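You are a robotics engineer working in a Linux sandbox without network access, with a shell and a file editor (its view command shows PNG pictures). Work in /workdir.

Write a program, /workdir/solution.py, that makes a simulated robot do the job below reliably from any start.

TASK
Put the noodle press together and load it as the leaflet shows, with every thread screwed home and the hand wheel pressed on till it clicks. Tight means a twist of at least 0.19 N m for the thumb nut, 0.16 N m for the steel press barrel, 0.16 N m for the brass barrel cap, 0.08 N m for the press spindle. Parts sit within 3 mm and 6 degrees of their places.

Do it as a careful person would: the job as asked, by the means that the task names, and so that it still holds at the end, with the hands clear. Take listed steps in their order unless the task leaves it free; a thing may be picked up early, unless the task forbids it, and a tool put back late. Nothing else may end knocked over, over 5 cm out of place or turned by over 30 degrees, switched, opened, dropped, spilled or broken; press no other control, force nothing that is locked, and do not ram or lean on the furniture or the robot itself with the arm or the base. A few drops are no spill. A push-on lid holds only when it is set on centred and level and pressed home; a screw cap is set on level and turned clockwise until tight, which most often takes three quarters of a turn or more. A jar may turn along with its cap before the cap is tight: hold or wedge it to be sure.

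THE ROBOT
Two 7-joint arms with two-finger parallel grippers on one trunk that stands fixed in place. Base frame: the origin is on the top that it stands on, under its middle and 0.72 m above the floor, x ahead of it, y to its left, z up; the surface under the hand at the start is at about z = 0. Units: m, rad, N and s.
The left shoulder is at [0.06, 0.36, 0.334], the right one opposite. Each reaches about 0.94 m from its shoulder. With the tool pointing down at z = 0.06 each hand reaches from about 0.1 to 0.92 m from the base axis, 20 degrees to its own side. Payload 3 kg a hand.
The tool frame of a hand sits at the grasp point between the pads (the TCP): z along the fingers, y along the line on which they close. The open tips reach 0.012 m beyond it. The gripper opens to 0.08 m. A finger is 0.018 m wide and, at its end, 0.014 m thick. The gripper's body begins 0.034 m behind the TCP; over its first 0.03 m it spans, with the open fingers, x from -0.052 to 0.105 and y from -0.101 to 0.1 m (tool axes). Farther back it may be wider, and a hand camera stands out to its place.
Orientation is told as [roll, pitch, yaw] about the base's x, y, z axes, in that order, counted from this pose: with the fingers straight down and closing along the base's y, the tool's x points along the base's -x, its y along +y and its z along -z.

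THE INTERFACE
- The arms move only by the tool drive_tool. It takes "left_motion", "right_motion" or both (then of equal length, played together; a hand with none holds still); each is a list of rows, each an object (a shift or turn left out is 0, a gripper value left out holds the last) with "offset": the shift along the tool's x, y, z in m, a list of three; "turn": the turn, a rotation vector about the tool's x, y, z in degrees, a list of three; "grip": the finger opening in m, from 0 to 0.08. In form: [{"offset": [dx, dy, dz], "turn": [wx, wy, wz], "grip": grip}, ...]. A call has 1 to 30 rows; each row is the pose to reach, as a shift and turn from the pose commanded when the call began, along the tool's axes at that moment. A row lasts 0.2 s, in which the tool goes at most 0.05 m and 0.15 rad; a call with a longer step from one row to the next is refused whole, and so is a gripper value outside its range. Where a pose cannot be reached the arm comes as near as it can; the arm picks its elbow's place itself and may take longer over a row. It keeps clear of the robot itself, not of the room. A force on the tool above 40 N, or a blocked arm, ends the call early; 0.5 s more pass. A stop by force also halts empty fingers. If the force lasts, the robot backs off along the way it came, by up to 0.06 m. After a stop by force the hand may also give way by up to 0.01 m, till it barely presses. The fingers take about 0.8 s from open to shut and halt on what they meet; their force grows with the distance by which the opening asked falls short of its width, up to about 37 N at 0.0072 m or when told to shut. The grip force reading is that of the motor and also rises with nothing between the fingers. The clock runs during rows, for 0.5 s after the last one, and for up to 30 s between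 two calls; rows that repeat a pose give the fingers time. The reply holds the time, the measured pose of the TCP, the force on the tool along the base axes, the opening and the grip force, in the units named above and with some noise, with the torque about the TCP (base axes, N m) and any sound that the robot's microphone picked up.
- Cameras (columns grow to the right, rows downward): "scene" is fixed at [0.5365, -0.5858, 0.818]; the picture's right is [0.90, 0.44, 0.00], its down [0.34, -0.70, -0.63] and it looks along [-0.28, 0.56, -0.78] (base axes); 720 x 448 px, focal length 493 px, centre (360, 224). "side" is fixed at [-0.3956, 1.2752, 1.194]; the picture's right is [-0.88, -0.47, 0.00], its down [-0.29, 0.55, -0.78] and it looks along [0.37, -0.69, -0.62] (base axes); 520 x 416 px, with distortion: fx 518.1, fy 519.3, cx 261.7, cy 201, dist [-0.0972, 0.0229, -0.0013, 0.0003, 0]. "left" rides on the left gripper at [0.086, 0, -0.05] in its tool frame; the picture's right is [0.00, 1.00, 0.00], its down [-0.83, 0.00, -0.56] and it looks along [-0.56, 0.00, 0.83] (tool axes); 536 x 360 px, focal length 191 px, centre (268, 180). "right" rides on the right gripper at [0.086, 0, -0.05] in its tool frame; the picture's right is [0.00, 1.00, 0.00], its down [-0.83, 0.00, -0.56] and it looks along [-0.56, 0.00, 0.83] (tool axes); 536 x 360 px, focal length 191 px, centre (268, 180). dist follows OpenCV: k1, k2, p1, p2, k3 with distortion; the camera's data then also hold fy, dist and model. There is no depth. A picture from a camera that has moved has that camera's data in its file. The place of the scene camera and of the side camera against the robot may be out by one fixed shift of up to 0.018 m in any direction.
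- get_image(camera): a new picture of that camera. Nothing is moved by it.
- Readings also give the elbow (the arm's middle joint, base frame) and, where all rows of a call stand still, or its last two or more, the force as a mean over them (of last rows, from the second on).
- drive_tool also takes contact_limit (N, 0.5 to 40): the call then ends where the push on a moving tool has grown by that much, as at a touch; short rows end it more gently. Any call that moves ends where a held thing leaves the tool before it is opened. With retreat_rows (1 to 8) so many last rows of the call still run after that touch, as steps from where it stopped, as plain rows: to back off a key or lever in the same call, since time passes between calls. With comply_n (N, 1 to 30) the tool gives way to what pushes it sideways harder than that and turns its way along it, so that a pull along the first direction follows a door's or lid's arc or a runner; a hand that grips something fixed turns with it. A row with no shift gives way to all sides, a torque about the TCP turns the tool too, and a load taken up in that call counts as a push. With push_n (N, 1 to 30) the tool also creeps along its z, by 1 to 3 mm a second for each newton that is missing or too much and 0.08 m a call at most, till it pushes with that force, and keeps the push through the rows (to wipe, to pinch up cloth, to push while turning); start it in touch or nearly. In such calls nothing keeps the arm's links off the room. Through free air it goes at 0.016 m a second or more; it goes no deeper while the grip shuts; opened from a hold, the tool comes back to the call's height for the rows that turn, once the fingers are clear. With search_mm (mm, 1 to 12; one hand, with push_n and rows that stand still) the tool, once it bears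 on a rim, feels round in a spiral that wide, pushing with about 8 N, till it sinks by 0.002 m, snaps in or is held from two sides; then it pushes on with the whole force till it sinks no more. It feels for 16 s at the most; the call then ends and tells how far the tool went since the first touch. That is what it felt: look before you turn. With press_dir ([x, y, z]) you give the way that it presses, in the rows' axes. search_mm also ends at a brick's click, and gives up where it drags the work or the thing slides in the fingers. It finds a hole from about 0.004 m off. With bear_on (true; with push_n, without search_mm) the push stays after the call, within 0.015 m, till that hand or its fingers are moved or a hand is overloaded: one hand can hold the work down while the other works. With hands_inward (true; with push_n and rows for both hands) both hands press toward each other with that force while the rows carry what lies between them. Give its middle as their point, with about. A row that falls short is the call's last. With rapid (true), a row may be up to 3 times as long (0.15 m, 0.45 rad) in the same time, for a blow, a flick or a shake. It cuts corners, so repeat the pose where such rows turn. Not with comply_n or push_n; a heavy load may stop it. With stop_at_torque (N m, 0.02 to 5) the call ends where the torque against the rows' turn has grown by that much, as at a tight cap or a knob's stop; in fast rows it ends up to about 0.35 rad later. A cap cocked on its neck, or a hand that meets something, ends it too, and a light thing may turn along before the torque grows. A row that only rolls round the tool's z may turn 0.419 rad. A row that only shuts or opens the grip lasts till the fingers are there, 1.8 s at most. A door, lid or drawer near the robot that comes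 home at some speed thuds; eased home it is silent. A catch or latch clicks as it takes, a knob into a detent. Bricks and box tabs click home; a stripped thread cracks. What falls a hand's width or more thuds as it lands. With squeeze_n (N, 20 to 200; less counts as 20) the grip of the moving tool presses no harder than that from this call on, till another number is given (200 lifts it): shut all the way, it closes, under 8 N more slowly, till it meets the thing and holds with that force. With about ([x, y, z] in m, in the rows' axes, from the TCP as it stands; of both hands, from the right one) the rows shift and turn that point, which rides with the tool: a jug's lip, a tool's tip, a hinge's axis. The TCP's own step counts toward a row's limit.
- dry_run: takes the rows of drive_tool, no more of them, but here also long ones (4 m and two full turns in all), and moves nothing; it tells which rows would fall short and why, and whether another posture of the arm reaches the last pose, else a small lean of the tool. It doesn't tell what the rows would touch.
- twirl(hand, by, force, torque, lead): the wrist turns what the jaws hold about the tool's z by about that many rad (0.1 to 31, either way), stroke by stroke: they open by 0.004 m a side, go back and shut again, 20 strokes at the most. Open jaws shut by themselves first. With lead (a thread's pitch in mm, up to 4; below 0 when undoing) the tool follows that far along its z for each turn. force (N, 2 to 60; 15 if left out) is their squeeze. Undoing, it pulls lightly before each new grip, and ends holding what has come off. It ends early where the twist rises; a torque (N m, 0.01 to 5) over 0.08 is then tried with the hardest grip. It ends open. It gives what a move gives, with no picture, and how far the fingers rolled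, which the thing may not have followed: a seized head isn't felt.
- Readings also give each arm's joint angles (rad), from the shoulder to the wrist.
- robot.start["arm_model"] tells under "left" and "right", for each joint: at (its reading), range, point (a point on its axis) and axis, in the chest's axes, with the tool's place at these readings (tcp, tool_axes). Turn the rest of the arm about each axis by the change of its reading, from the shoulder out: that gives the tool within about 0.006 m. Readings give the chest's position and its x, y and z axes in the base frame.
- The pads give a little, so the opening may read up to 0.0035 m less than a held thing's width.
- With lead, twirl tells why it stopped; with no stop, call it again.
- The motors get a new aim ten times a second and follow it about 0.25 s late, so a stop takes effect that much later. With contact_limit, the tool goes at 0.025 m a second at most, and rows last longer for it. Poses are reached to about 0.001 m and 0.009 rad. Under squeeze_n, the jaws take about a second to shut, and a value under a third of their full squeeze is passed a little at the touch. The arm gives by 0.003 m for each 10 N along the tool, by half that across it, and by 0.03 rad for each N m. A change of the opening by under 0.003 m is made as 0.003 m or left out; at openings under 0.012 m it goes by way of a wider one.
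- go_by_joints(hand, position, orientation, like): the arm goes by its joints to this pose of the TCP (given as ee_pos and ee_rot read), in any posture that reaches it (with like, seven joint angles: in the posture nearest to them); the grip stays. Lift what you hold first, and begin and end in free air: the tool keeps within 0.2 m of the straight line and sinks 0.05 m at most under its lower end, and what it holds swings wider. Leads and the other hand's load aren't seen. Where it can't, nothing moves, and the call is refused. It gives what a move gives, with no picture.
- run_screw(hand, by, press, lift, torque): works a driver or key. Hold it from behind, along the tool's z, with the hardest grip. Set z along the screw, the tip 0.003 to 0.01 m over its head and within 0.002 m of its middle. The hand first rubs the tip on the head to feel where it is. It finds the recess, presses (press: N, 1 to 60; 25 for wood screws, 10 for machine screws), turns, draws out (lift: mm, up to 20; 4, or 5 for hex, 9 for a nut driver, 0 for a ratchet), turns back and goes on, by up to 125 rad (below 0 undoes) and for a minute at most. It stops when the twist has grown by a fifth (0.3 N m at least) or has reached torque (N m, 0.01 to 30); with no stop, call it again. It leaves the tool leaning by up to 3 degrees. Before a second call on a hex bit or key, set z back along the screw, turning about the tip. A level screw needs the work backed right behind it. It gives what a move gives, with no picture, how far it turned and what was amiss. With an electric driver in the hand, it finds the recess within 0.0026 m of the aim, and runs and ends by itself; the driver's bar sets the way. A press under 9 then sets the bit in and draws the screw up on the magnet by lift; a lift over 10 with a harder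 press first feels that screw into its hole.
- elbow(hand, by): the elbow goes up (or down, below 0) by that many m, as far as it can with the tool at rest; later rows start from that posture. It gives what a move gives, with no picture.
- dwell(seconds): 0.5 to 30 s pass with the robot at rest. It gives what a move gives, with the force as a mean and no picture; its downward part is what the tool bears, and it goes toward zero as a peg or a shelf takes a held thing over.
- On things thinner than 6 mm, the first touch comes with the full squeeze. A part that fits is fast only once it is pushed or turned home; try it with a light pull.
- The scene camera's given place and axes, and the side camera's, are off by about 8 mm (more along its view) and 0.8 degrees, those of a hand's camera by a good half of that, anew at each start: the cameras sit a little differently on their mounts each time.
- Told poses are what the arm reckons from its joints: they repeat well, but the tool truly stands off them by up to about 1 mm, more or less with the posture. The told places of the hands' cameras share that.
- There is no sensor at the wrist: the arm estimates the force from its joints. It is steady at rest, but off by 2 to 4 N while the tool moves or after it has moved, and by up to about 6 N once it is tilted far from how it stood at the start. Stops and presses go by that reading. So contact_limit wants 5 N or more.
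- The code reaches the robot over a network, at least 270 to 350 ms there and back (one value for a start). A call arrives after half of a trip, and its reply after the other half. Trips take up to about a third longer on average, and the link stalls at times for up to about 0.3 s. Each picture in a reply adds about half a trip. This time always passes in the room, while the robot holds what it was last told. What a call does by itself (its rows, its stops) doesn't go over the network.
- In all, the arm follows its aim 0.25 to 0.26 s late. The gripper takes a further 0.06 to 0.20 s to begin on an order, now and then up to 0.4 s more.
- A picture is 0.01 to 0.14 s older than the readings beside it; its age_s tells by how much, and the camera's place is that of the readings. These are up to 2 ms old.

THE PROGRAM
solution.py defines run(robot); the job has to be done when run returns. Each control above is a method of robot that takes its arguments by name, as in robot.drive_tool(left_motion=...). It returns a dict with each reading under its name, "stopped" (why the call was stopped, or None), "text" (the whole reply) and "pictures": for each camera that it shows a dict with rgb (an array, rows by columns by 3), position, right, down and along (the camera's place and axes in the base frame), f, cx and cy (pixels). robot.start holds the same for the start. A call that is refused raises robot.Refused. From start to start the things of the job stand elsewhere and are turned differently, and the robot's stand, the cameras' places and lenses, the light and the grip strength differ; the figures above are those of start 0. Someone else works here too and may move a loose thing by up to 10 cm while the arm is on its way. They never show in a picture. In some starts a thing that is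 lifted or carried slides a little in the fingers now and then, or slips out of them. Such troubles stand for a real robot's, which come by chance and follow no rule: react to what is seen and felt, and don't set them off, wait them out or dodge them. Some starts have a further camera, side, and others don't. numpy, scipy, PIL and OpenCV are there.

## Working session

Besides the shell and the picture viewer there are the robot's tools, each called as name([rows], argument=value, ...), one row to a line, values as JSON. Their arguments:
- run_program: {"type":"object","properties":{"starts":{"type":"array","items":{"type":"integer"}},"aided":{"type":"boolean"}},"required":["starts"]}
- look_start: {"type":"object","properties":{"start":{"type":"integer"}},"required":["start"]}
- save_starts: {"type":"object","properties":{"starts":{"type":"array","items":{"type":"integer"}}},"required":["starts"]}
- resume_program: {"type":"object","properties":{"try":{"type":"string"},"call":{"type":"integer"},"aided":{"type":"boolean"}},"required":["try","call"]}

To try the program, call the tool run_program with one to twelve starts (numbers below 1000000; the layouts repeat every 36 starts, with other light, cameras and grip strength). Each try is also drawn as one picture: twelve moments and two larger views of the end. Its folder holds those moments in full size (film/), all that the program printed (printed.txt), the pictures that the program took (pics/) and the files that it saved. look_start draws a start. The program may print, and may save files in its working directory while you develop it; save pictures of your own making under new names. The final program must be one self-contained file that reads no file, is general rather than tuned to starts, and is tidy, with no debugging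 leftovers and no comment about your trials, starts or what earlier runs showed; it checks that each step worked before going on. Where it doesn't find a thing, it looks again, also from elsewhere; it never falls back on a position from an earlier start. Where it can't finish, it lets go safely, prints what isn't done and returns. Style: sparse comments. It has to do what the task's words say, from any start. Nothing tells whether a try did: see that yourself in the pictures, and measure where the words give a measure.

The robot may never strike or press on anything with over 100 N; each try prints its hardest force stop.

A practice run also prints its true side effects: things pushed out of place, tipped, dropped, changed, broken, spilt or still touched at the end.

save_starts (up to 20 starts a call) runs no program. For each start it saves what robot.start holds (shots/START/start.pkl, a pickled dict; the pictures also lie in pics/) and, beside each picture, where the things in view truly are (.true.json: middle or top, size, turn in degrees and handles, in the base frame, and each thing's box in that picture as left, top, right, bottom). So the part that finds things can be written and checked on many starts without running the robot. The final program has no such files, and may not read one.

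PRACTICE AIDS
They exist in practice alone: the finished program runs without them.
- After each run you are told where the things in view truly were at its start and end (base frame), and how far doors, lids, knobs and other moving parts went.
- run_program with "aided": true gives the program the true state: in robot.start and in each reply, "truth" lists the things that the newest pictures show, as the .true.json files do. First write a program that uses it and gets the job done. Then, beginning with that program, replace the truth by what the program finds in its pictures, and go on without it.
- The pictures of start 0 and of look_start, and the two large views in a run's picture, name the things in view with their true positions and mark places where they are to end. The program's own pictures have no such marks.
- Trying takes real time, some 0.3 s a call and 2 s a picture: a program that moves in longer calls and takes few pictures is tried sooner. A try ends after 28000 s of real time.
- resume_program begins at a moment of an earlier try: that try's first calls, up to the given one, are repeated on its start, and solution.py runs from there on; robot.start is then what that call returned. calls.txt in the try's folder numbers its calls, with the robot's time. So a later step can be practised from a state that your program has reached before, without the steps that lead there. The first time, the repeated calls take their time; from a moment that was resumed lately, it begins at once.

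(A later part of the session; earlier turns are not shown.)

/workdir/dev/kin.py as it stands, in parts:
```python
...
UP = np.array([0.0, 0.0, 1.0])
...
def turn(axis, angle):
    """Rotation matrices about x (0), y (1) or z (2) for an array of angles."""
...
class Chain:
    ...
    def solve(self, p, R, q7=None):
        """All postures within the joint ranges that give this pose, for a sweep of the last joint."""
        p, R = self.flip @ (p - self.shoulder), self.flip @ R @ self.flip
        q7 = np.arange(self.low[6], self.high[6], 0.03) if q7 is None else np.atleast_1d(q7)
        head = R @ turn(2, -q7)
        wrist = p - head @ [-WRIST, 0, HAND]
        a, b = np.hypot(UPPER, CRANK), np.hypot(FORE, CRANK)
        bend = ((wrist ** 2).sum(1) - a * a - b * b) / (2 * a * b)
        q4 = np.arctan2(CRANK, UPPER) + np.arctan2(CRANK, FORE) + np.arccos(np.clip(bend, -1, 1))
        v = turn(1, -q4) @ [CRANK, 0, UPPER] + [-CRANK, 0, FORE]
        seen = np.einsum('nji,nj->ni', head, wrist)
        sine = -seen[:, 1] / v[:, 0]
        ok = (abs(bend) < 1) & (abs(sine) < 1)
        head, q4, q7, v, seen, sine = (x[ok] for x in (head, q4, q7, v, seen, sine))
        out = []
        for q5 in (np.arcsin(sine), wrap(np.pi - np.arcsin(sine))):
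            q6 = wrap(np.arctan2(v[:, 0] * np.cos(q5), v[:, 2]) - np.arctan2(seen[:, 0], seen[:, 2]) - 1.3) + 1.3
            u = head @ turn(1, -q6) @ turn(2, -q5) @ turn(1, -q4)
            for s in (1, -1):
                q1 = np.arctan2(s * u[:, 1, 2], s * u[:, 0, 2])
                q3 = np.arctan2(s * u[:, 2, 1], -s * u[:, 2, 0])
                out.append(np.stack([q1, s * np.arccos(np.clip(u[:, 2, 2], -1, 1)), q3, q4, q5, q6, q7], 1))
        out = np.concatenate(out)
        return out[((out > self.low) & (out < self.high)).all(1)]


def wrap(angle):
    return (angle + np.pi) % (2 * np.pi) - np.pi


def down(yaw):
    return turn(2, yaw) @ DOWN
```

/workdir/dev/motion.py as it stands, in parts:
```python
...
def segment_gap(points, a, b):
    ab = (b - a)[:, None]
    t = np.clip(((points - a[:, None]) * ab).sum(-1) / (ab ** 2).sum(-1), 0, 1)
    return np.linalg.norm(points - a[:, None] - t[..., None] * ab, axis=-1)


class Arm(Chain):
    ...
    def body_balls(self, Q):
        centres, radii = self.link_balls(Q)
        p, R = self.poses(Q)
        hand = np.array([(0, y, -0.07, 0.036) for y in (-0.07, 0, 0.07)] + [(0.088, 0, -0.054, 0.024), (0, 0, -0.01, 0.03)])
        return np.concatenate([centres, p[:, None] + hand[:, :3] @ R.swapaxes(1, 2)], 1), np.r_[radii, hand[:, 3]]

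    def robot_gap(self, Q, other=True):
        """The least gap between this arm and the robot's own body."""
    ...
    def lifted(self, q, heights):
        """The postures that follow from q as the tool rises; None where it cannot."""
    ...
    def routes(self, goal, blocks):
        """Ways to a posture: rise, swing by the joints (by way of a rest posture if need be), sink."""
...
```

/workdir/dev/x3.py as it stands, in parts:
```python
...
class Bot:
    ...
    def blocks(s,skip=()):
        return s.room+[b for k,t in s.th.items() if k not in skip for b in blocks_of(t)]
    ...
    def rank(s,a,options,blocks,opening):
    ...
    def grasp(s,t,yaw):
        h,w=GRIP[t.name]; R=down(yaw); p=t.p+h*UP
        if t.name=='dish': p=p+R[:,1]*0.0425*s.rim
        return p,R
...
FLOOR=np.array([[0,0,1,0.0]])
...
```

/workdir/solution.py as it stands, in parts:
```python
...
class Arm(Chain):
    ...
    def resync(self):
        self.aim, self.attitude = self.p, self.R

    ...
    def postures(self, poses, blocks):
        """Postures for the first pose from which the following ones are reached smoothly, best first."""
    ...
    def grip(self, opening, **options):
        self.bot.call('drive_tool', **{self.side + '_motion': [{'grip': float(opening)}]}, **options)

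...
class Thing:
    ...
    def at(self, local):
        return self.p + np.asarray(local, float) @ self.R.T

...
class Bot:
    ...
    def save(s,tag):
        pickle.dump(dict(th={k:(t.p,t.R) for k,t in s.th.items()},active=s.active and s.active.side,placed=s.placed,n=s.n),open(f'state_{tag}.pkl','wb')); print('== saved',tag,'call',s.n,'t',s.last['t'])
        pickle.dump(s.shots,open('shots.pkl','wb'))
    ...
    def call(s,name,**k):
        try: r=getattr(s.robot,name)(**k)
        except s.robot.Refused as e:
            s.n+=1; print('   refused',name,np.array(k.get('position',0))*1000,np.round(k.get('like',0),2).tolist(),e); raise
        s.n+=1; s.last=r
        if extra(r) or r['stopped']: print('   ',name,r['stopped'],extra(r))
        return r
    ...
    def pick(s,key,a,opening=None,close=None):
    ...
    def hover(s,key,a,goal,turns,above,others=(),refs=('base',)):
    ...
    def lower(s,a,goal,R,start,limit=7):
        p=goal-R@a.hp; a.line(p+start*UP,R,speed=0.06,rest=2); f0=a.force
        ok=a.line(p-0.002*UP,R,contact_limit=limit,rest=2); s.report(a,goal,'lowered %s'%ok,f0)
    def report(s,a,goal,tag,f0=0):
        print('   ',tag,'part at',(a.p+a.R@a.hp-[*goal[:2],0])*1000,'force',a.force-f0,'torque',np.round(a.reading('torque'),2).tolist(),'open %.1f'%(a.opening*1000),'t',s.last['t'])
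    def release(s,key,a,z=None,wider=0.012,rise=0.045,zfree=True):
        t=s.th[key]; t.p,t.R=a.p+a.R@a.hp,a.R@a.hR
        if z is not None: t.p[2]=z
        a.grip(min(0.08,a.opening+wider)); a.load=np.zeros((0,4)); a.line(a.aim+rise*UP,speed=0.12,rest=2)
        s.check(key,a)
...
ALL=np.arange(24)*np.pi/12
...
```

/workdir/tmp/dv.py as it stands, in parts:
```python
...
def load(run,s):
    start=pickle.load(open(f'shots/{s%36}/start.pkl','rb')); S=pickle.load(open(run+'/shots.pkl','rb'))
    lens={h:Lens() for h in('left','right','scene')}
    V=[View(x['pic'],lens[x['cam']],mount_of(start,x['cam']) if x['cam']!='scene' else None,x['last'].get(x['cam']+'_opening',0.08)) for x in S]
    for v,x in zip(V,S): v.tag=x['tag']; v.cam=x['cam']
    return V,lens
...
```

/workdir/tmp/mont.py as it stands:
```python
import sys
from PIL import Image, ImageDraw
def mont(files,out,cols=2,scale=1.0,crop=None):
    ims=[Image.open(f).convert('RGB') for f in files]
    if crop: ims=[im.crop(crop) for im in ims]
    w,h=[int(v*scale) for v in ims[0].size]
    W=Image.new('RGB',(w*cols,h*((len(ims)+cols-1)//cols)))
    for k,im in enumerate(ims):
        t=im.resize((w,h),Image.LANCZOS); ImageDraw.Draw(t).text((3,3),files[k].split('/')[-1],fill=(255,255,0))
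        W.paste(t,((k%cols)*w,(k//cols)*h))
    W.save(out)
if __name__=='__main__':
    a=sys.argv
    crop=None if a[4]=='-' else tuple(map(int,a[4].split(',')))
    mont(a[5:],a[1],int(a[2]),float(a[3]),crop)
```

View /workdir/runs/008_start0/film.png

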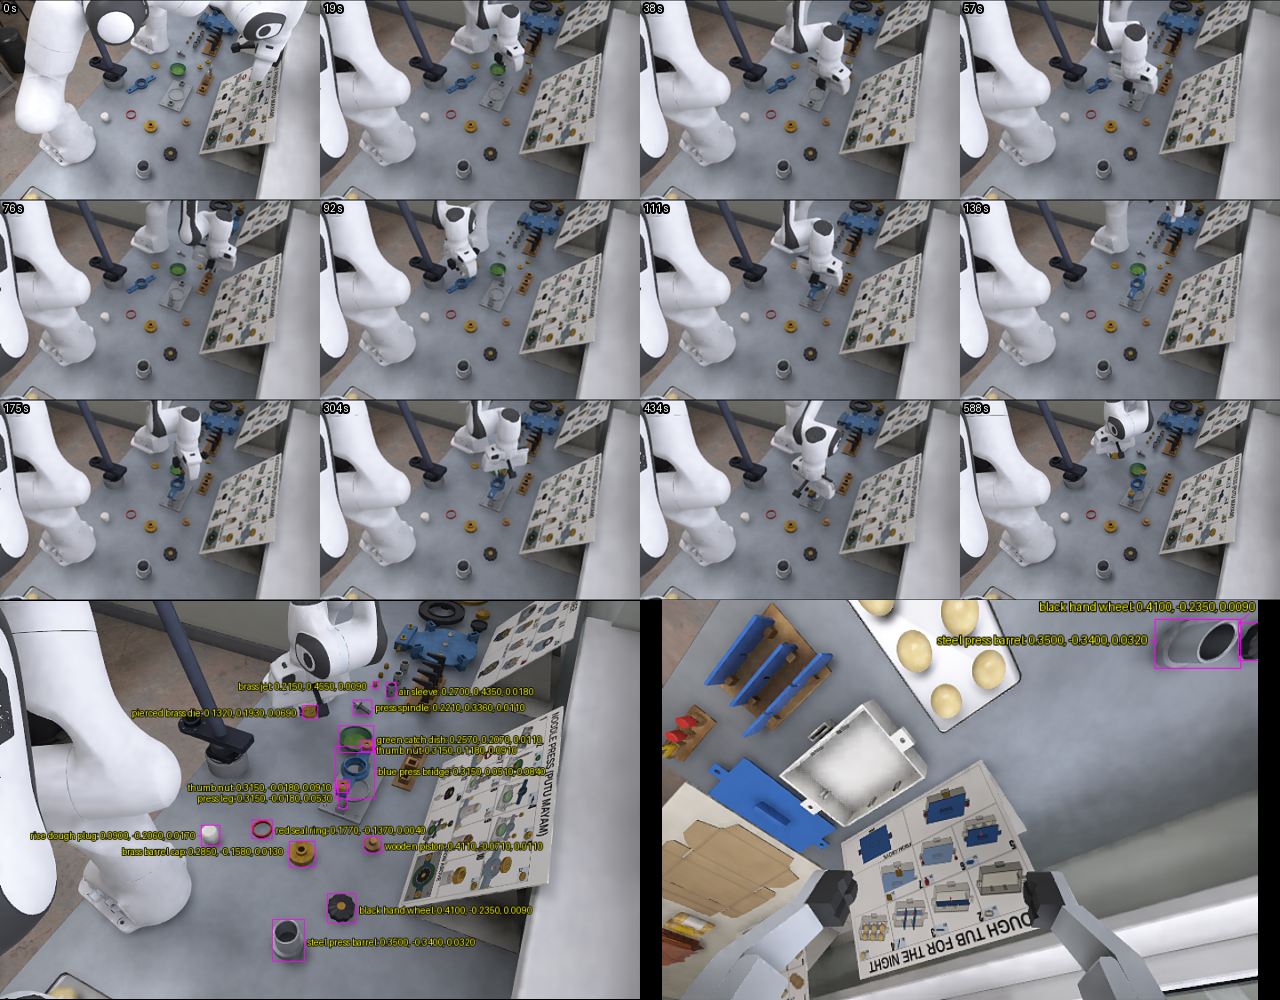

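```bash
cd /workdir
python3 - <<'E'
s=open('/workdir/dev/kin.py').read()
s=s.replace("""        out = []
        for q5 in (np.arcsin(sine), wrap(np.pi - np.arcsin(sine))):
            q6 = wrap(np.arctan2(v[:, 0] * np.cos(q5), v[:, 2]) - np.arctan2(seen[:, 0], seen[:, 2]) - 1.3) + 1.3
            u = head @ turn(1, -q6) @ turn(2, -q5) @ turn(1, -q4)
            for s in (1, -1):
                q1 = np.arctan2(s * u[:, 1, 2], s * u[:, 0, 2])
                q3 = np.arctan2(s * u[:, 2, 1], -s * u[:, 2, 0])
                out.append(np.stack([q1, s * np.arccos(np.clip(u[:, 2, 2], -1, 1)), q3, q4, q5, q6, q7], 1))
""","""        q5 = np.arcsin(sine)
        q6 = wrap(np.arctan2(v[:, 0] * np.cos(q5), v[:, 2]) - np.arctan2(seen[:, 0], seen[:, 2]) - 1.3) + 1.3
        u = head @ turn(1, -q6) @ turn(2, -q5) @ turn(1, -q4)
        out = []
        for s in (1, -1):
            q1 = np.arctan2(s * u[:, 1, 2], s * u[:, 0, 2])
            q3 = np.arctan2(s * u[:, 2, 1], -s * u[:, 2, 0])
            out.append(np.stack([q1, s * np.arccos(np.clip(u[:, 2, 2], -1, 1)), q3, q4, q5, q6, q7], 1))
""")
open('/workdir/dev/kin.py','w').write(s)
E
cat > dev/x4run.py <<'E'
def screw(b,a,g,pitch,torque,n,step=0.3,rows=10,squeeze=200):
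    for i in range(n):
        w=a.opening
        mot=[dict(offset=[0,0,pitch*step*(k+1)/6283],turn=[0,0,np.degrees(step*(k+1))]) for k in range(rows)]
        q0=a.q[6]; r=b.call('drive_tool',**{a.side+'_motion':mot},stop_at_torque=torque); b.report(a,g,'stroke q7 %.2f -> %.2f'%(q0,a.q[6]))
        if r['stopped']: a.resync(); return True
        z=a.aim+a.attitude[:,2]*pitch*step*rows/6283
        a.grip(w+0.008)
        mot=[dict(turn=[0,0,-np.degrees(step*rows*(k+1)/8)]) for k in range(8)]
        b.call('drive_tool',**{a.side+'_motion':mot}); a.aim=z
        a.grip(0.0,squeeze_n=squeeze)
def run(robot):
    b=Bot(robot,'/workdir/runs/008_start0/state_nut.pkl'); L,Rr=b.arms['left'],b.arms['right']; B=b.th['base']
    print(robot.start['arm_model']['right']['range'])
    print([x for x in robot.start.get('truth',[]) if 'nut' in x['name']])
    k='die'; b.pick(k,Rr); g=B.at([0,0,.083]); R=b.hover(k,Rr,g,ALL,0.04,refs=('base','bridge')); b.lower(Rr,g,R,0.018,6); b.release(k,Rr,wider=0.006); b.save(k)
    k='ring'
    b.pick(k,L,close=dict(opening=0.042)); g=B.at([0,0,.090]); R=b.hover(k,L,g,ALL,0.04,refs=('base','bridge')); b.lower(L,g,R,0.012,6); b.release(k,L,wider=0.008); b.save(k)
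    k='barrel'; b.pick(k,L); g=B.at([0,0,.083]); R=b.hover(k,L,g,[y for y in ALL if (lambda Q:len(Q) and Q[0,6]<-1 and Q[0,6]>-2.4)(L.postures([(g+0.1*UP,down(y))],[])[0])],0.04,refs=('base','bridge')); b.lower(L,g,R,0.022,6); b.save('barrel_on')
    screw(b,L,g,2.0,0.3,8)
    L.resync(); b.release(k,L); b.save(k)
E
cat dev/{kin,motion,vision,shapes,x3,x4run}.py > solution.py; python3 -c "import solution"
```

```text
(no output)
```

resume_program(try="008_start0", call=123, aided=true)

```text
start 0: the program ran to its end; ended at 721 s after 85 calls; force stops 1, the hardest at 50 N; side effects: none; picture: runs/009_start0/film.png
truly, at the start (base frame, m): press leg middle [0.416, 0.234, 0.048], turned -91.0 degrees; press leg middle [0.415, 0.184, 0.048], turned -91.0 degrees; green catch dish middle [0.257, 0.207, 0.011], turned 97.0 degrees; blue press bridge middle [0.131, 0.044, 0.01], turned 65.0 degrees; pierced brass die middle [0.132, 0.192, 0.004], turned -177.0 degrees; red seal ring middle [0.177, -0.137, 0.004], turned 112.0 degrees; rice dough plug middle [0.09, -0.206, 0.017], turned -176.0 degrees; wooden piston middle [0.411, -0.071, 0.011], turned 120.0 degrees; thumb nut middle [0.377, 0.338, 0.008], turned -34.0 degrees; thumb nut middle [0.353, 0.281, 0.008], turned -72.0 degrees; steel press barrel middle [0.35, -0.34, 0.032], turned -34.0 degrees; brass barrel cap middle [0.285, -0.158, 0.013], turned 107.0 degrees; press spindle middle [0.221, 0.336, 0.011], turned -13.0 degrees; black hand wheel middle [0.41, -0.235, 0.009], turned -149.0 degrees; leaflet middle [0.61, 0.027, 0.121], turned -87.0 degrees; pan support middle [0.357, 0.463, 0.048], turned 0.0 degrees
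truly, at the end (base frame, m): press leg middle [0.315, 0.118, 0.053], turned -92.0 degrees; press leg middle [0.315, -0.018, 0.053], turned -92.0 degrees; green catch dish middle [0.257, 0.207, 0.011], turned 97.0 degrees; blue press bridge middle [0.316, 0.051, 0.084], turned 90.0 degrees; rice dough plug middle [0.09, -0.206, 0.017], turned -176.0 degrees; wooden piston middle [0.411, -0.071, 0.011], turned 120.0 degrees; thumb nut middle [0.315, -0.018, 0.091], turned -110.0 degrees; thumb nut middle [0.315, 0.118, 0.091], turned -55.0 degrees; steel press barrel middle [0.316, 0.051, 0.118], turned -80.0 degrees; brass barrel cap middle [0.285, -0.158, 0.013], turned 107.0 degrees; press spindle middle [0.221, 0.336, 0.011], turned -13.0 degrees; black hand wheel middle [0.41, -0.235, 0.009], turned -149.0 degrees; leg rack middle [0.415, 0.184, 0.011], turned -91.0 degrees; leaflet middle [0.61, 0.027, 0.121], turned -87.0 degrees; small dough ball middle [0.22, -0.675, 0.021], turned -20.0 degrees; small dough ball middle [0.22, -0.595, 0.021], turned -70.0 degrees
 at 50 N']
    drive_tool None ['stops so far: 1, the hardest at 50 N']
    drive_tool None ['stops so far: 1, the hardest at 50 N']
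    stroke q7 -1.10 -> -3.56 part at [ 0.6  1.5 88.9] force [-1.7 -3.5  0.7] torque [0.13, -0.29, 0.26] open 44.4 t 672.1
    drive_tool None ['stops so far: 1, the hardest at 50 N']
    drive_tool None ['stops so far: 1, the hardest at 50 N']
    drive_tool None ['stops so far: 1, the hardest at 50 N']
    drive_tool None ['stops so far: 1, the hardest at 50 N']
    stroke q7 -1.07 -> -3.54 part at [ 0.9  1.2 87.7] force [ 0.9 -3.6  0.8] torque [0.0, -0.02, 0.09] open 45.2 t 681.2
    drive_tool None ['stops so far: 1, the hardest at 50 N']
    drive_tool None ['stops so far: 1, the hardest at 50 N']
    drive_tool None ['stops so far: 1, the hardest at 50 N']
    drive_tool None ['stops so far: 1, the hardest at 50 N']
    stroke q7 -1.07 -> -3.54 part at [ 0.3  1.5 87.1] force [-0.9 -4.9  0.3] torque [0.02, -0.05, 0.19] open 44.9 t 691.4
    drive_tool None ['stops so far: 1, the hardest at 50 N']
    drive_tool None ['stops so far: 1, the hardest at 50 N']
    drive_tool None ['stops so far: 1, the hardest at 50 N']
    drive_tool None ['stops so far: 1, the hardest at 50 N']
    stroke q7 -1.07 -> -3.53 part at [ 0.8  1.2 85.7] force [ 0.5 -4.3  1.8] torque [0.06, 0.11, 0.32] open 44.7 t 700.8
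    drive_tool None ['stops so far: 1, the hardest at 50 N']
    drive_tool None ['stops so far: 1, the hardest at 50 N']
    drive_tool None ['stops so far: 1, the hardest at 50 N']
    drive_tool None ['stops so far: 1, the hardest at 50 N']
    stroke q7 -1.07 -> -3.53 part at [ 0.7  1.5 85.1] force [ 1.7 -1.6  4.9] torque [0.12, 0.09, 0.25] open 45.2 t 709.6
    drive_tool None ['stops so far: 1, the hardest at 50 N']
    drive_tool None ['stops so far: 1, the hardest at 50 N']
    drive_tool None ['stops so far: 1, the hardest at 50 N']
    drive_tool stopped in row 5 (left hand): the torque grew by the amount asked; the commanded pose is now the measured one ['stops so far: 1, the hardest at 50 N', 'stopped in row 5 (left hand): the torque grew by the amount asked; the commanded pose is now the measured one']
    stroke q7 -1.08 -> -1.90 part at [ 0.2  0.1 85.3] force [1.5 0.8 0.8] torque [0.07, 0.14, 0.03] open 44.9 t 717.1
    drive_tool None ['stops so far: 1, the hardest at 50 N']
    drive_tool None ['stops so far: 1, the hardest at 50 N']
   after: score 0.60 [ 0.5  1.7 85.9] yaw -115.3
== saved barrel call 208 t 720.1
```

```bash
cd /workdir; cat runs/009_start0/printed.txt | cut -c1-260
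```

```text
[[-2.86234, 2.86234], [-1.72788, 1.72788], [-2.86234, 2.86234], [0.10472, 3.03687], [-2.86234, 2.86234], [-0.57596, 3.12414], [-3.64774, 2.07694]]
[{'name': 'thumb nut', 'centre': [0.315, -0.018, 0.091], 'size': [0.027, 0.027, 0.015], 'yaw': -110.0, 'tilt': 0, 'foot_top_z': [0.084, 0.099]}, {'name': 'thumb nut', 'centre': [0.315, 0.118, 0.091], 'size': [0.027, 0.027, 0.015], 'yaw': -55.0, 'tilt': 0, 'foo
park True
    go_by_joints stopped (right hand): the force on the tool passed its limit at 50 N (the readings are from after the stop); the commanded pose is now the measured one ['stops so far: 1, the hardest at 50 N', 'stopped (right hand): the force on the tool passe
    drive_tool None ['stops so far: 1, the hardest at 50 N']
    go_by_joints None ['stops so far: 1, the hardest at 50 N']
    drive_tool None ["right hand out of reach, approached as far as the arm can: row 1 (row 1: the arm would meet the robot's body; short by 0.017 m and 0.0 rad)", 'stops so far: 1, the hardest at 50 N']
    go_by_joints None ['stops so far: 1, the hardest at 50 N']
    drive_tool None ['stops so far: 1, the hardest at 50 N']
pick die right cost 0.7 score 0.76 [133.  192.7   0. ] yaw 75
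    drive_tool None ['stops so far: 1, the hardest at 50 N']
    drive_tool None ['stops so far: 1, the hardest at 50 N']
    drive_tool None ['stops so far: 1, the hardest at 50 N']
   gripped 42.3 force 36.9 [0.3 0.9 1.4] [-0.  -0.3  0.1]
    drive_tool None ['stops so far: 1, the hardest at 50 N']
    drive_tool None ['stops so far: 1, the hardest at 50 N']
    go_by_joints None ['stops so far: 1, the hardest at 50 N']
    drive_tool None ['stops so far: 1, the hardest at 50 N']
    drive_tool None ['stops so far: 1, the hardest at 50 N']
   held: score 0.61 shift [-0.9 -0.3 -0. ] turn [ 0.  -0.1 -0. ] opening 42.3 yaw 45
   ref base score 0.45 [-0.6 -0.4  0. ] 0.2
   ref bridge score 0.49 [ 0.6 -1.   0. ] 0.4
    drive_tool None ['stops so far: 1, the hardest at 50 N']
    drive_tool stopped in row 1 (right hand): the force on the tool changed by as much as was asked; the commanded pose now lies on the row's line, as far along as the tool got ['stops so far: 1, the hardest at 50 N', "stopped in row 1 (right hand): the force 
    lowered False part at [ 0.5  0.6 92.1] force [0.7 0.5 1.8] torque [0.05, 0.08, 0.11] open 42.3 t 601.8
    drive_tool None ['stops so far: 1, the hardest at 50 N']
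    drive_tool None ['stops so far: 1, the hardest at 50 N']
   after: score 0.74 [ 0.4  0.5 83.4] yaw -29.7
== saved die call 148 t 604.6
    go_by_joints None ['stops so far: 1, the hardest at 50 N']
park True
    drive_tool None ['stops so far: 1, the hardest at 50 N']
    go_by_joints None ['stops so far: 1, the hardest at 50 N']
    drive_tool None ['stops so far: 1, the hardest at 50 N']
    drive_tool None ['stops so far: 1, the hardest at 50 N']
pick ring left cost 0.7 score 0.77 [ 177.8 -137.3    0. ] yaw -90
    drive_tool None ['stops so far: 1, the hardest at 50 N']
    drive_tool None ['stops so far: 1, the hardest at 50 N']
    drive_tool None ['stops so far: 1, the hardest at 50 N']
   gripped 42.0 force 1.5 [0.6 0.3 1.4] [-0.1  0.   0.3]
    drive_tool None ['stops so far: 1, the hardest at 50 N']
    drive_tool None ['stops so far: 1, the hardest at 50 N']
    go_by_joints None ['stops so far: 1, the hardest at 50 N']
    drive_tool None ['stops so far: 1, the hardest at 50 N']
    drive_tool None ['stops so far: 1, the hardest at 50 N']
   held: score 0.55 shift [-1.   0.5  0.4] turn [0.  0.1 0. ] opening 41.8 yaw -60
   ref base score 0.41 [0.  0.8 0. ] -0.2
   ref bridge score 0.53 [ 0.9 -0.2  0. ] 0.3
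    drive_tool None ['stops so far: 1, the hardest at 50 N']
    drive_tool stopped in row 2 (left hand): the force on the tool changed by as much as was asked; the commanded pose now lies on the row's line, as far along as the tool got ['stops so far: 1, the hardest at 50 N', "stopped in row 2 (left hand): the force on
    lowered False part at [ 0.5  0.3 91.3] force [-0.8 -1.   1.6] torque [0.04, 0.14, 0.27] open 41.8 t 634.0
    drive_tool None ['stops so far: 1, the hardest at 50 N']
    drive_tool None ['stops so far: 1, the hardest at 50 N']
   after: score 0.71 [ 0.3  1.5 92.8] yaw 29.8
== saved ring call 168 t 636.9
    go_by_joints None ['stops so far: 1, the hardest at 50 N']
    drive_tool None ['stops so far: 1, the hardest at 50 N']
pick barrel left cost 0.4 score 0.56 [ 351.8 -339.5    0. ] yaw -60
    drive_tool None ['stops so far: 1, the hardest at 50 N']
    drive_tool None ['stops so far: 1, the hardest at 50 N']
    drive_tool None ['stops so far: 1, the hardest at 50 N']
   gripped 45.2 force 37.2 [0.1 0.4 0.7] [-0.2  0.5  0.1]
    drive_tool None ['stops so far: 1, the hardest at 50 N']
    go_by_joints None ['stops so far: 1, the hardest at 50 N']
    drive_tool None ['stops so far: 1, the hardest at 50 N']
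   held: score 0.57 shift [-0.6  0.5 -0.3] turn [-0. -0.  0.] opening 45.2 yaw -120
   ref base score 0.43 [1.2 1.9 0. ] -0.1
   ref bridge score 0.45 [ 0.8 -0.1  0. ] 0.5
    drive_tool None ['stops so far: 1, the hardest at 50 N']
    drive_tool stopped in row 1 (left hand): the force on the tool changed by as much as was asked; the commanded pose now lies on the row's line, as far along as the tool got ['stops so far: 1, the hardest at 50 N', "stopped in row 1 (left hand): the force on
    lowered False part at [-0.  -0.1 90.6] force [-0.5 -0.2 -1. ] torque [0.09, 0.03, 0.25] open 45.2 t 658.2
== saved barrel_on call 180 t 658.2
    drive_tool None ['stops so far: 1, the hardest at 50 N']
    stroke q7 -1.20 -> -3.64 part at [ 0.5  1.9 90.1] force [ 0.2 -4.3 -0.2] torque [0.32, -0.13, 0.26] open 45.2 t 662.2
    drive_tool None ['stops so far: 1, the hardest at 50 N']
    drive_tool None ['stops so far: 1, the hardest at 50 N']
    drive_tool None ['stops so far: 1, the hardest at 50 N']
    drive_tool None ['stops so far: 1, the hardest at 50 N']
    stroke q7 -1.10 -> -3.56 part at [ 0.6  1.5 88.9] force [-1.7 -3.5  0.7] torque [0.13, -0.29, 0.26] open 44.4 t 672.1
    drive_tool None ['stops so far: 1, the hardest at 50 N']
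    drive_tool None ['stops so far: 1, the hardest at 50 N']
    drive_tool None ['stops so far: 1, the hardest at 50 N']
    drive_tool None ['stops so far: 1, the hardest at 50 N']
    stroke q7 -1.07 -> -3.54 part at [ 0.9  1.2 87.7] force [ 0.9 -3.6  0.8] torque [0.0, -0.02, 0.09] open 45.2 t 681.2
    drive_tool None ['stops so far: 1, the hardest at 50 N']
    drive_tool None ['stops so far: 1, the hardest at 50 N']
    drive_tool None ['stops so far: 1, the hardest at 50 N']
    drive_tool None ['stops so far: 1, the hardest at 50 N']
    stroke q7 -1.07 -> -3.54 part at [ 0.3  1.5 87.1] force [-0.9 -4.9  0.3] torque [0.02, -0.05, 0.19] open 44.9 t 691.4
    drive_tool None ['stops so far: 1, the hardest at 50 N']
    drive_tool None ['stops so far: 1, the hardest at 50 N']
    drive_tool None ['stops so far: 1, the hardest at 50 N']
    drive_tool None ['stops so far: 1, the hardest at 50 N']
    stroke q7 -1.07 -> -3.53 part at [ 0.8  1.2 85.7] force [ 0.5 -4.3  1.8] torque [0.06, 0.11, 0.32] open 44.7 t 700.8
    drive_tool None ['stops so far: 1, the hardest at 50 N']
    drive_tool None ['stops so far: 1, the hardest at 50 N']
    drive_tool None ['stops so far: 1, the hardest at 50 N']
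    drive_tool None ['stops so far: 1, the hardest at 50 N']
    stroke q7 -1.07 -> -3.53 part at [ 0.7  1.5 85.1] force [ 1.7 -1.6  4.9] torque [0.12, 0.09, 0.25] open 45.2 t 709.6
    drive_tool None ['stops so far: 1, the hardest at 50 N']
    drive_tool None ['stops so far: 1, the hardest at 50 N']
    drive_tool None ['stops so far: 1, the hardest at 50 N']
    drive_tool stopped in row 5 (left hand): the torque grew by the amount asked; the commanded pose is now the measured one ['stops so far: 1, the hardest at 50 N', 'stopped in row 5 (left hand): the torque grew by the amount asked; the commanded pose is now 
    stroke q7 -1.08 -> -1.90 part at [ 0.2  0.1 85.3] force [1.5 0.8 0.8] torque [0.07, 0.14, 0.03] open 44.9 t 717.1
    drive_tool None ['stops so far: 1, the hardest at 50 N']
    drive_tool None ['stops so far: 1, the hardest at 50 N']
   after: score 0.60 [ 0.5  1.7 85.9] yaw -115.3
== saved barrel call 208 t 720.1
```

```bash
cd /workdir; sed -n 120,140p runs/009_start0/calls.txt; grep -n "passed its limit" runs/009_start0/printed.txt | cut -c1-900; ls runs/009_start0 runs/009_start0/film runs/009_start0/pics | tr '\n' ' '
```

```text
120 559.3 s twirl
121 560.5 s drive_tool
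122 562.1 s drive_tool
123 562.4 s get_image
124 563.6 s drive_tool
125 567.3 s go_by_joints
126 569.1 s drive_tool
127 571.0 s drive_tool
128 574.6 s go_by_joints
129 576.0 s drive_tool
130 578.5 s go_by_joints
131 579.5 s drive_tool
132 584.5 s go_by_joints
133 586.3 s drive_tool
134 586.6 s get_image
135 587.8 s drive_tool
136 589.6 s drive_tool
137 591.5 s drive_tool
138 592.9 s drive_tool
139 594.0 s drive_tool
140 595.6 s go_by_joints
4:    go_by_joints stopped (right hand): the force on the tool passed its limit at 50 N (the readings are from after the stop); the commanded pose is now the measured one ['stops so far: 1, the hardest at 50 N', 'stopped (right hand): the force on the tool passed its limit at 50 N (the readings are from after the stop); the commanded pose is now the measured one']
runs/009_start0: calls.txt film film.png pics printed.txt shots.pkl solution.py state_barrel.pkl state_barrel_on.pkl state_die.pkl state_ring.pkl  runs/009_start0/film: 00_237s.png 01_304s.png 02_342s.png 03_360s.png 04_434s.png 05_497s.png 06_559s.png 07_590s.png 08_622s.png 09_656s.png 10_691s.png 11_721s.png  runs/009_start0/pics: 158_left.json 158_left.png 169_right.json 169_right.png 179_right.json 179_right.png 184_right.json 184_right.png 190_left.json 190_left.png 200_left.json 200_left.png 205_left.json 205_left.png 208_left.json 208_left.png 215_left.json 215_left.png 247_left.json 247_left.png 
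```

View /workdir/runs/009_start0/film.png

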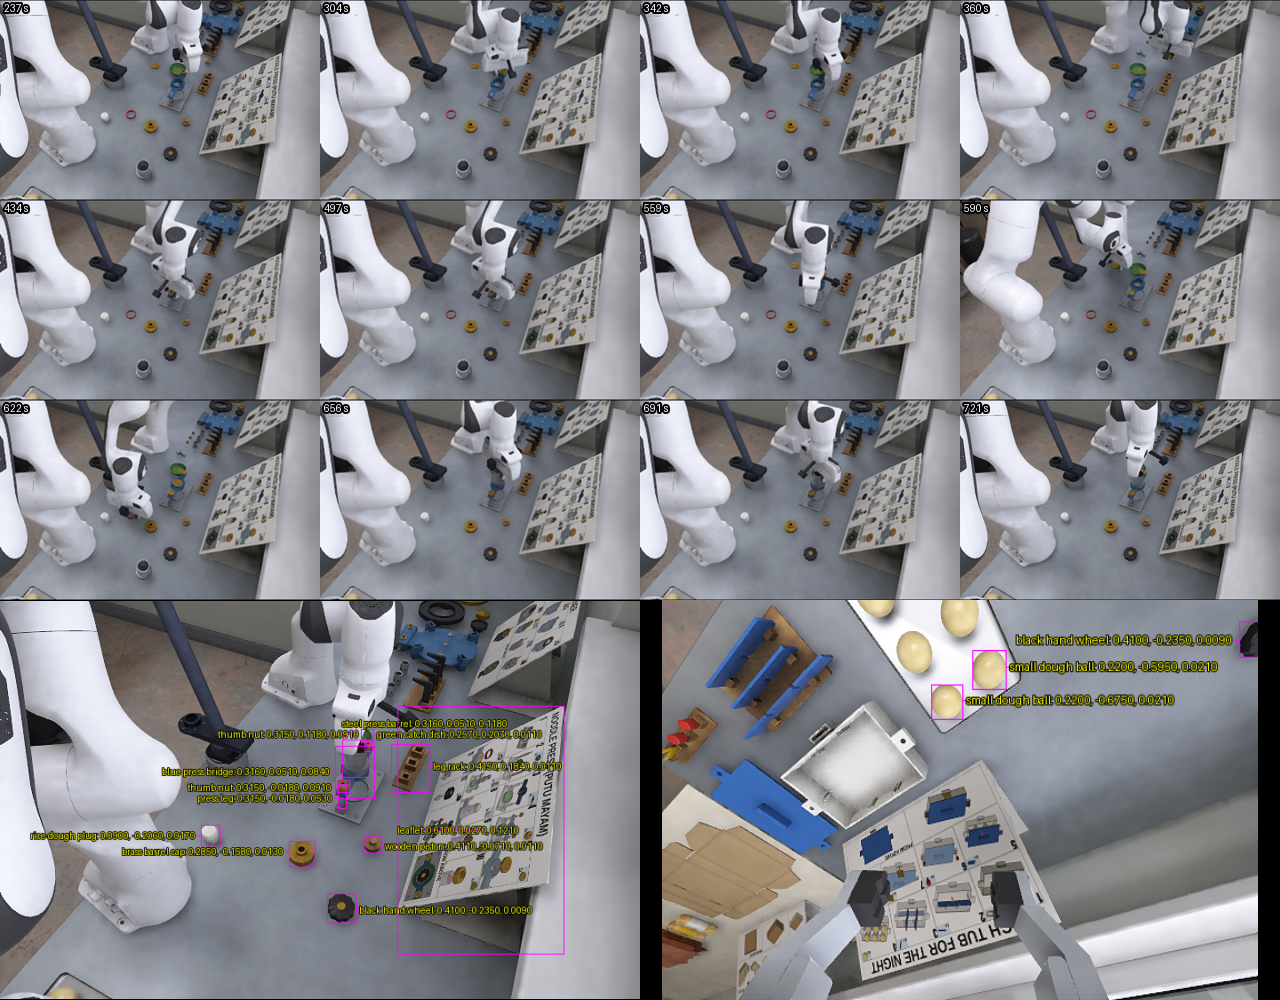

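```bash
cd /workdir
cat > tmp/q2.py <<'E'
exec(open('/workdir/tmp/dv.py').read())
exec(open('/workdir/dev/x3.py').read())
st=pickle.load(open('shots/0/start.pkl','rb'))
class Rb:
    start=st
    class Refused(Exception): pass
b=Bot(Rb,'/workdir/runs/008_start0/state_nut.pkl'); L,R=b.arms['left'],b.arms['right']
b.last=dict(st)
for a in (L,R):
    sg=1 if a.side=='left' else -1
    Q,c=a.postures([(np.array([0.25,0.68*sg,0.35]),down(0.6*sg))],b.blocks()); b.last[a.side+'_joint angles']=Q[0]; print(a.side,Q[0].round(2).tolist())
t=b.th['die']
opts=[([(p+0.05*UP,Rm),(p,Rm)],0) for p,Rm in(b.grasp(t,y) for y in ALL)]
for cost,poses,q in b.rank(R,opts,b.blocks(['die']),0.064)[:2]:
    for rise,stops,sink in R.routes(q,b.blocks()+[FLOOR]):
        print('cost',cost,rise,[s.round(2).tolist() for s in stops],sink)
        Q=np.linspace(R.lifted(R.q,[rise])[0],stops[0],21); c,r=R.body_balls(Q)
        ax=turn(2,L.q[0])[:,1]@L.flip*0.07; one=np.ones((len(Q),1))
        print(' gap to left shoulder',((segment_gap(c,one*(L.shoulder-ax),one*(L.shoulder+ax))-r-0.058).min(1)*1000).round())
        print(' own gap',(R.robot_gap(Q)*1000).round()); print(' tcp end',R.poses(Q)[0][-3:])
E
python3 tmp/q2.py
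```

```text
left [-1.04, -0.56, 0.01, 2.57, 0.0, 1.13, -0.44]
right [-1.04, -0.56, 0.0, 2.57, 0.0, 1.13, -0.44]
cost 0.07829884147078583 0.03 [[1.44, 0.41, 0.0, 2.2, -0.0, 0.53, -2.75]] 0.03
 gap to left shoulder [536. 546. 555. 563. 569. 574. 577. 579. 578. 573. 526. 476. 423. 368. 312. 257. 204. 157. 110.  62.  25.]
 own gap [191. 208. 226. 240. 243. 245. 248. 250. 253. 255. 258. 260. 263. 265. 268. 268. 239. 197. 163. 123.  79.]
 tcp end [[0.3 0.2 0.1]
 [0.2 0.2 0.1]
 [0.1 0.2 0.1]]
cost 0.07829884147078583 0 [[0.2, -0.25, 0.0, 2.36, 0.0, 1.03, -1.59], [1.44, 0.41, 0.0, 2.2, -0.0, 0.53, -2.75]] 0.03
 gap to left shoulder [538. 542. 546. 549. 553. 556. 560. 563. 566. 568. 571. 573. 574. 576. 577. 578. 579. 579. 576. 555. 534.]
 own gap [197. 202. 208. 215. 221. 227. 232. 234. 236. 238. 239. 241. 243. 245. 246. 248. 250. 251. 253. 255. 257.]
 tcp end [[ 0.5 -0.3  0.3]
 [ 0.5 -0.3  0.3]
 [ 0.5 -0.3  0.3]]
cost 0.07829884147078583 0 [[0.2, -0.25, 0.0, 2.0, 0.0, 1.39, -1.59], [1.44, 0.48, 0.0, 2.18, -0.0, 0.47, -2.75]] 0
 gap to left shoulder [538. 542. 546. 549. 553. 556. 560. 563. 566. 568. 571. 573. 574. 576. 577. 578. 579. 579. 579. 579. 578.]
 own gap [197. 202. 208. 215. 221. 227. 234. 240. 247. 253. 259. 264. 270. 275. 279. 283. 287. 290. 293. 295. 296.]
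 tcp end [[ 0.5 -0.3  0.5]
 [ 0.5 -0.3  0.5]
 [ 0.5 -0.3  0.5]]
cost 0.07853380531878239 0.03 [[1.44, 0.41, 0.0, 2.2, -0.0, 0.53, 0.13]] 0.03
 gap to left shoulder [536. 546. 555. 563. 569. 574. 577. 579. 578. 573. 526. 476. 423. 368. 312. 257. 204. 155. 116.  62.  25.]
 own gap [191. 208. 226. 240. 243. 245. 248. 250. 253. 255. 258. 260. 263. 265. 268. 268. 239. 197. 164. 123.  79.]
 tcp end [[0.3 0.2 0.1]
 [0.2 0.2 0.1]
 [0.1 0.2 0.1]]
cost 0.07853380531878239 0 [[0.2, -0.25, 0.0, 2.36, 0.0, 1.03, -0.15], [1.44, 0.41, 0.0, 2.2, -0.0, 0.53, 0.13]] 0.03
 gap to left shoulder [538. 542. 546. 549. 553. 556. 560. 563. 566. 568. 571. 573. 574. 576. 577. 578. 579. 579. 576. 555. 534.]
 own gap [197. 202. 208. 215. 221. 227. 232. 234. 236. 238. 239. 241. 243. 245. 246. 248. 250. 251. 253. 255. 257.]
 tcp end [[ 0.5 -0.3  0.3]
 [ 0.5 -0.3  0.3]
 [ 0.5 -0.3  0.3]]
cost 0.07853380531878239 0 [[0.2, -0.25, 0.0, 2.0, 0.0, 1.39, -0.15], [1.44, 0.48, 0.0, 2.18, -0.0, 0.47, 0.13]] 0
 gap to left shoulder [538. 542. 546. 549. 553. 556. 560. 563. 566. 568. 571. 573. 574. 576. 577. 578. 579. 579. 579. 579. 578.]
 own gap [197. 202. 208. 215. 221. 227. 234. 240. 247. 253. 259. 264. 270. 275. 279. 283. 287. 290. 293. 295. 296.]
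 tcp end [[ 0.5 -0.3  0.5]
 [ 0.5 -0.3  0.5]
 [ 0.5 -0.3  0.5]]
```

```bash
cd /workdir && cat > solution.py <<'E'
def run(robot):
    print(robot.start['text'])
    for c in ('scene','side','right','left'):
        robot.get_image(camera=c)
E
```

```text
(no output)
```

resume_program(try="009_start0", call=128)

```text
start 0: the program ran to its end; ended at 576 s after 4 calls; force stops 1, the hardest at 181 N; side effects: sp nut0 is still touched; picture: runs/010_start0/film.png
truly, at the start (base frame, m): press leg middle [0.416, 0.234, 0.048], turned -91.0 degrees; press leg middle [0.415, 0.184, 0.048], turned -91.0 degrees; green catch dish middle [0.257, 0.207, 0.011], turned 97.0 degrees; blue press bridge middle [0.131, 0.044, 0.01], turned 65.0 degrees; pierced brass die middle [0.132, 0.192, 0.004], turned -177.0 degrees; red seal ring middle [0.177, -0.137, 0.004], turned 112.0 degrees; rice dough plug middle [0.09, -0.206, 0.017], turned -176.0 degrees; wooden piston middle [0.411, -0.071, 0.011], turned 120.0 degrees; thumb nut middle [0.377, 0.338, 0.008], turned -34.0 degrees; thumb nut middle [0.353, 0.281, 0.008], turned -72.0 degrees; steel press barrel middle [0.35, -0.34, 0.032], turned -34.0 degrees; brass barrel cap middle [0.285, -0.158, 0.013], turned 107.0 degrees; press spindle middle [0.221, 0.336, 0.011], turned -13.0 degrees; black hand wheel middle [0.41, -0.235, 0.009], turned -149.0 degrees; leaflet middle [0.61, 0.027, 0.121], turned -87.0 degrees; pan support middle [0.357, 0.463, 0.048], turned 0.0 degrees
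truly, at the end (base frame, m): press leg middle [0.315, 0.118, 0.053], turned -92.0 degrees; green catch dish middle [0.257, 0.207, 0.011], turned 97.0 degrees; blue press bridge middle [0.315, 0.051, 0.084], turned 90.0 degrees; pierced brass die middle [0.132, 0.192, 0.004], turned -177.0 degrees; red seal ring middle [0.177, -0.137, 0.004], turned 112.0 degrees; rice dough plug middle [0.09, -0.206, 0.017], turned -176.0 degrees; wooden piston middle [0.411, -0.071, 0.011], turned 120.0 degrees; thumb nut middle [0.315, 0.118, 0.091], turned -55.0 degrees; steel press barrel middle [0.35, -0.34, 0.032], turned -34.0 degrees; brass barrel cap middle [0.285, -0.158, 0.013], turned 107.0 degrees; press spindle middle [0.221, 0.336, 0.011], turned -13.0 degrees; black hand wheel middle [0.41, -0.235, 0.009], turned -149.0 degrees; burner frame middle [0.326, 0.72, 0.023], turned -90.0 degrees; pan support middle [0.357, 0.551, 0.048], turned 0.0 degrees; air sleeve middle [0.27, 0.555, 0.018], turned 90.0 degrees; pan support middle [0.357, 0.507, 0.048], turned 0.0 degrees
t: 573.9
left_ee_pos: [0.25, 0.6799, 0.3508]
left_ee_rot: [-0.002, -0.002, 0.601]
left_wrist_force: [-0.3, 0.7, 0.7]
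left_torque: [-0.01, 0.13, 0.15]
left_opening: 0.0528
left_gripper_force: 0.1
left_joint angles: [-1.044, -0.564, 0.007, 2.571, 0.005, 1.133, -0.438]
left_elbow: [0.011, 0.2741, 0.6449]
right_ee_pos: [0.2729, -0.126, 0.1323]
right_ee_rot: [0.787, -0.15, 2.484]
right_wrist_force: [2.1, -0.1, 1.7]
right_torque: [0.0, 0.12, 0.14]
right_opening: 0.08
right_gripper_force: 0.0
right_joint angles: [0.99, 0.185, -0.176, 2.431, 0.063, 1.326, -1.784]
right_elbow: [0.1479, -0.2527, 0.63]
chest position: [0.0, 0.0003, 0.334]
chest axes: [[1.0, 0.0001, 0.0], [-0.0001, 1.0, 0.0], [0.0, 0.0, 1.0]]
stops so far: 1, the hardest at 181 N
stopped (right hand): the force on the tool passed its limit at 181 N (the readings are from after the stop); the commanded pose is now the measured one
```

```bash
cd /workdir; d=$(ls -d runs/* | tail -1); cat $d/printed.txt | cut -c1-260; ls $d/pics; python3 tmp/mont.py tmp/a.png 2 1.3 0,0,720,448 $(ls $d/pics/*.png | tail -4)
```

```text
t: 573.9
left_ee_pos: [0.25, 0.6799, 0.3508]
left_ee_rot: [-0.002, -0.002, 0.601]
left_wrist_force: [-0.3, 0.7, 0.7]
left_torque: [-0.01, 0.13, 0.15]
left_opening: 0.0528
left_gripper_force: 0.1
left_joint angles: [-1.044, -0.564, 0.007, 2.571, 0.005, 1.133, -0.438]
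left_elbow: [0.011, 0.2741, 0.6449]
right_ee_pos: [0.2729, -0.126, 0.1323]
right_ee_rot: [0.787, -0.15, 2.484]
right_wrist_force: [2.1, -0.1, 1.7]
right_torque: [0.0, 0.12, 0.14]
right_opening: 0.08
right_gripper_force: 0.0
right_joint angles: [0.99, 0.185, -0.176, 2.431, 0.063, 1.326, -1.784]
right_elbow: [0.1479, -0.2527, 0.63]
chest position: [0.0, 0.0003, 0.334]
chest axes: [[1.0, 0.0001, 0.0], [-0.0001, 1.0, 0.0], [0.0, 0.0, 1.0]]
stops so far: 1, the hardest at 181 N
stopped (right hand): the force on the tool passed its limit at 181 N (the readings are from after the stop); the commanded pose is now the measured one
166_scene.json
166_scene.png
167_side.json
167_side.png
168_right.json
168_right.png
169_left.json
169_left.png
```

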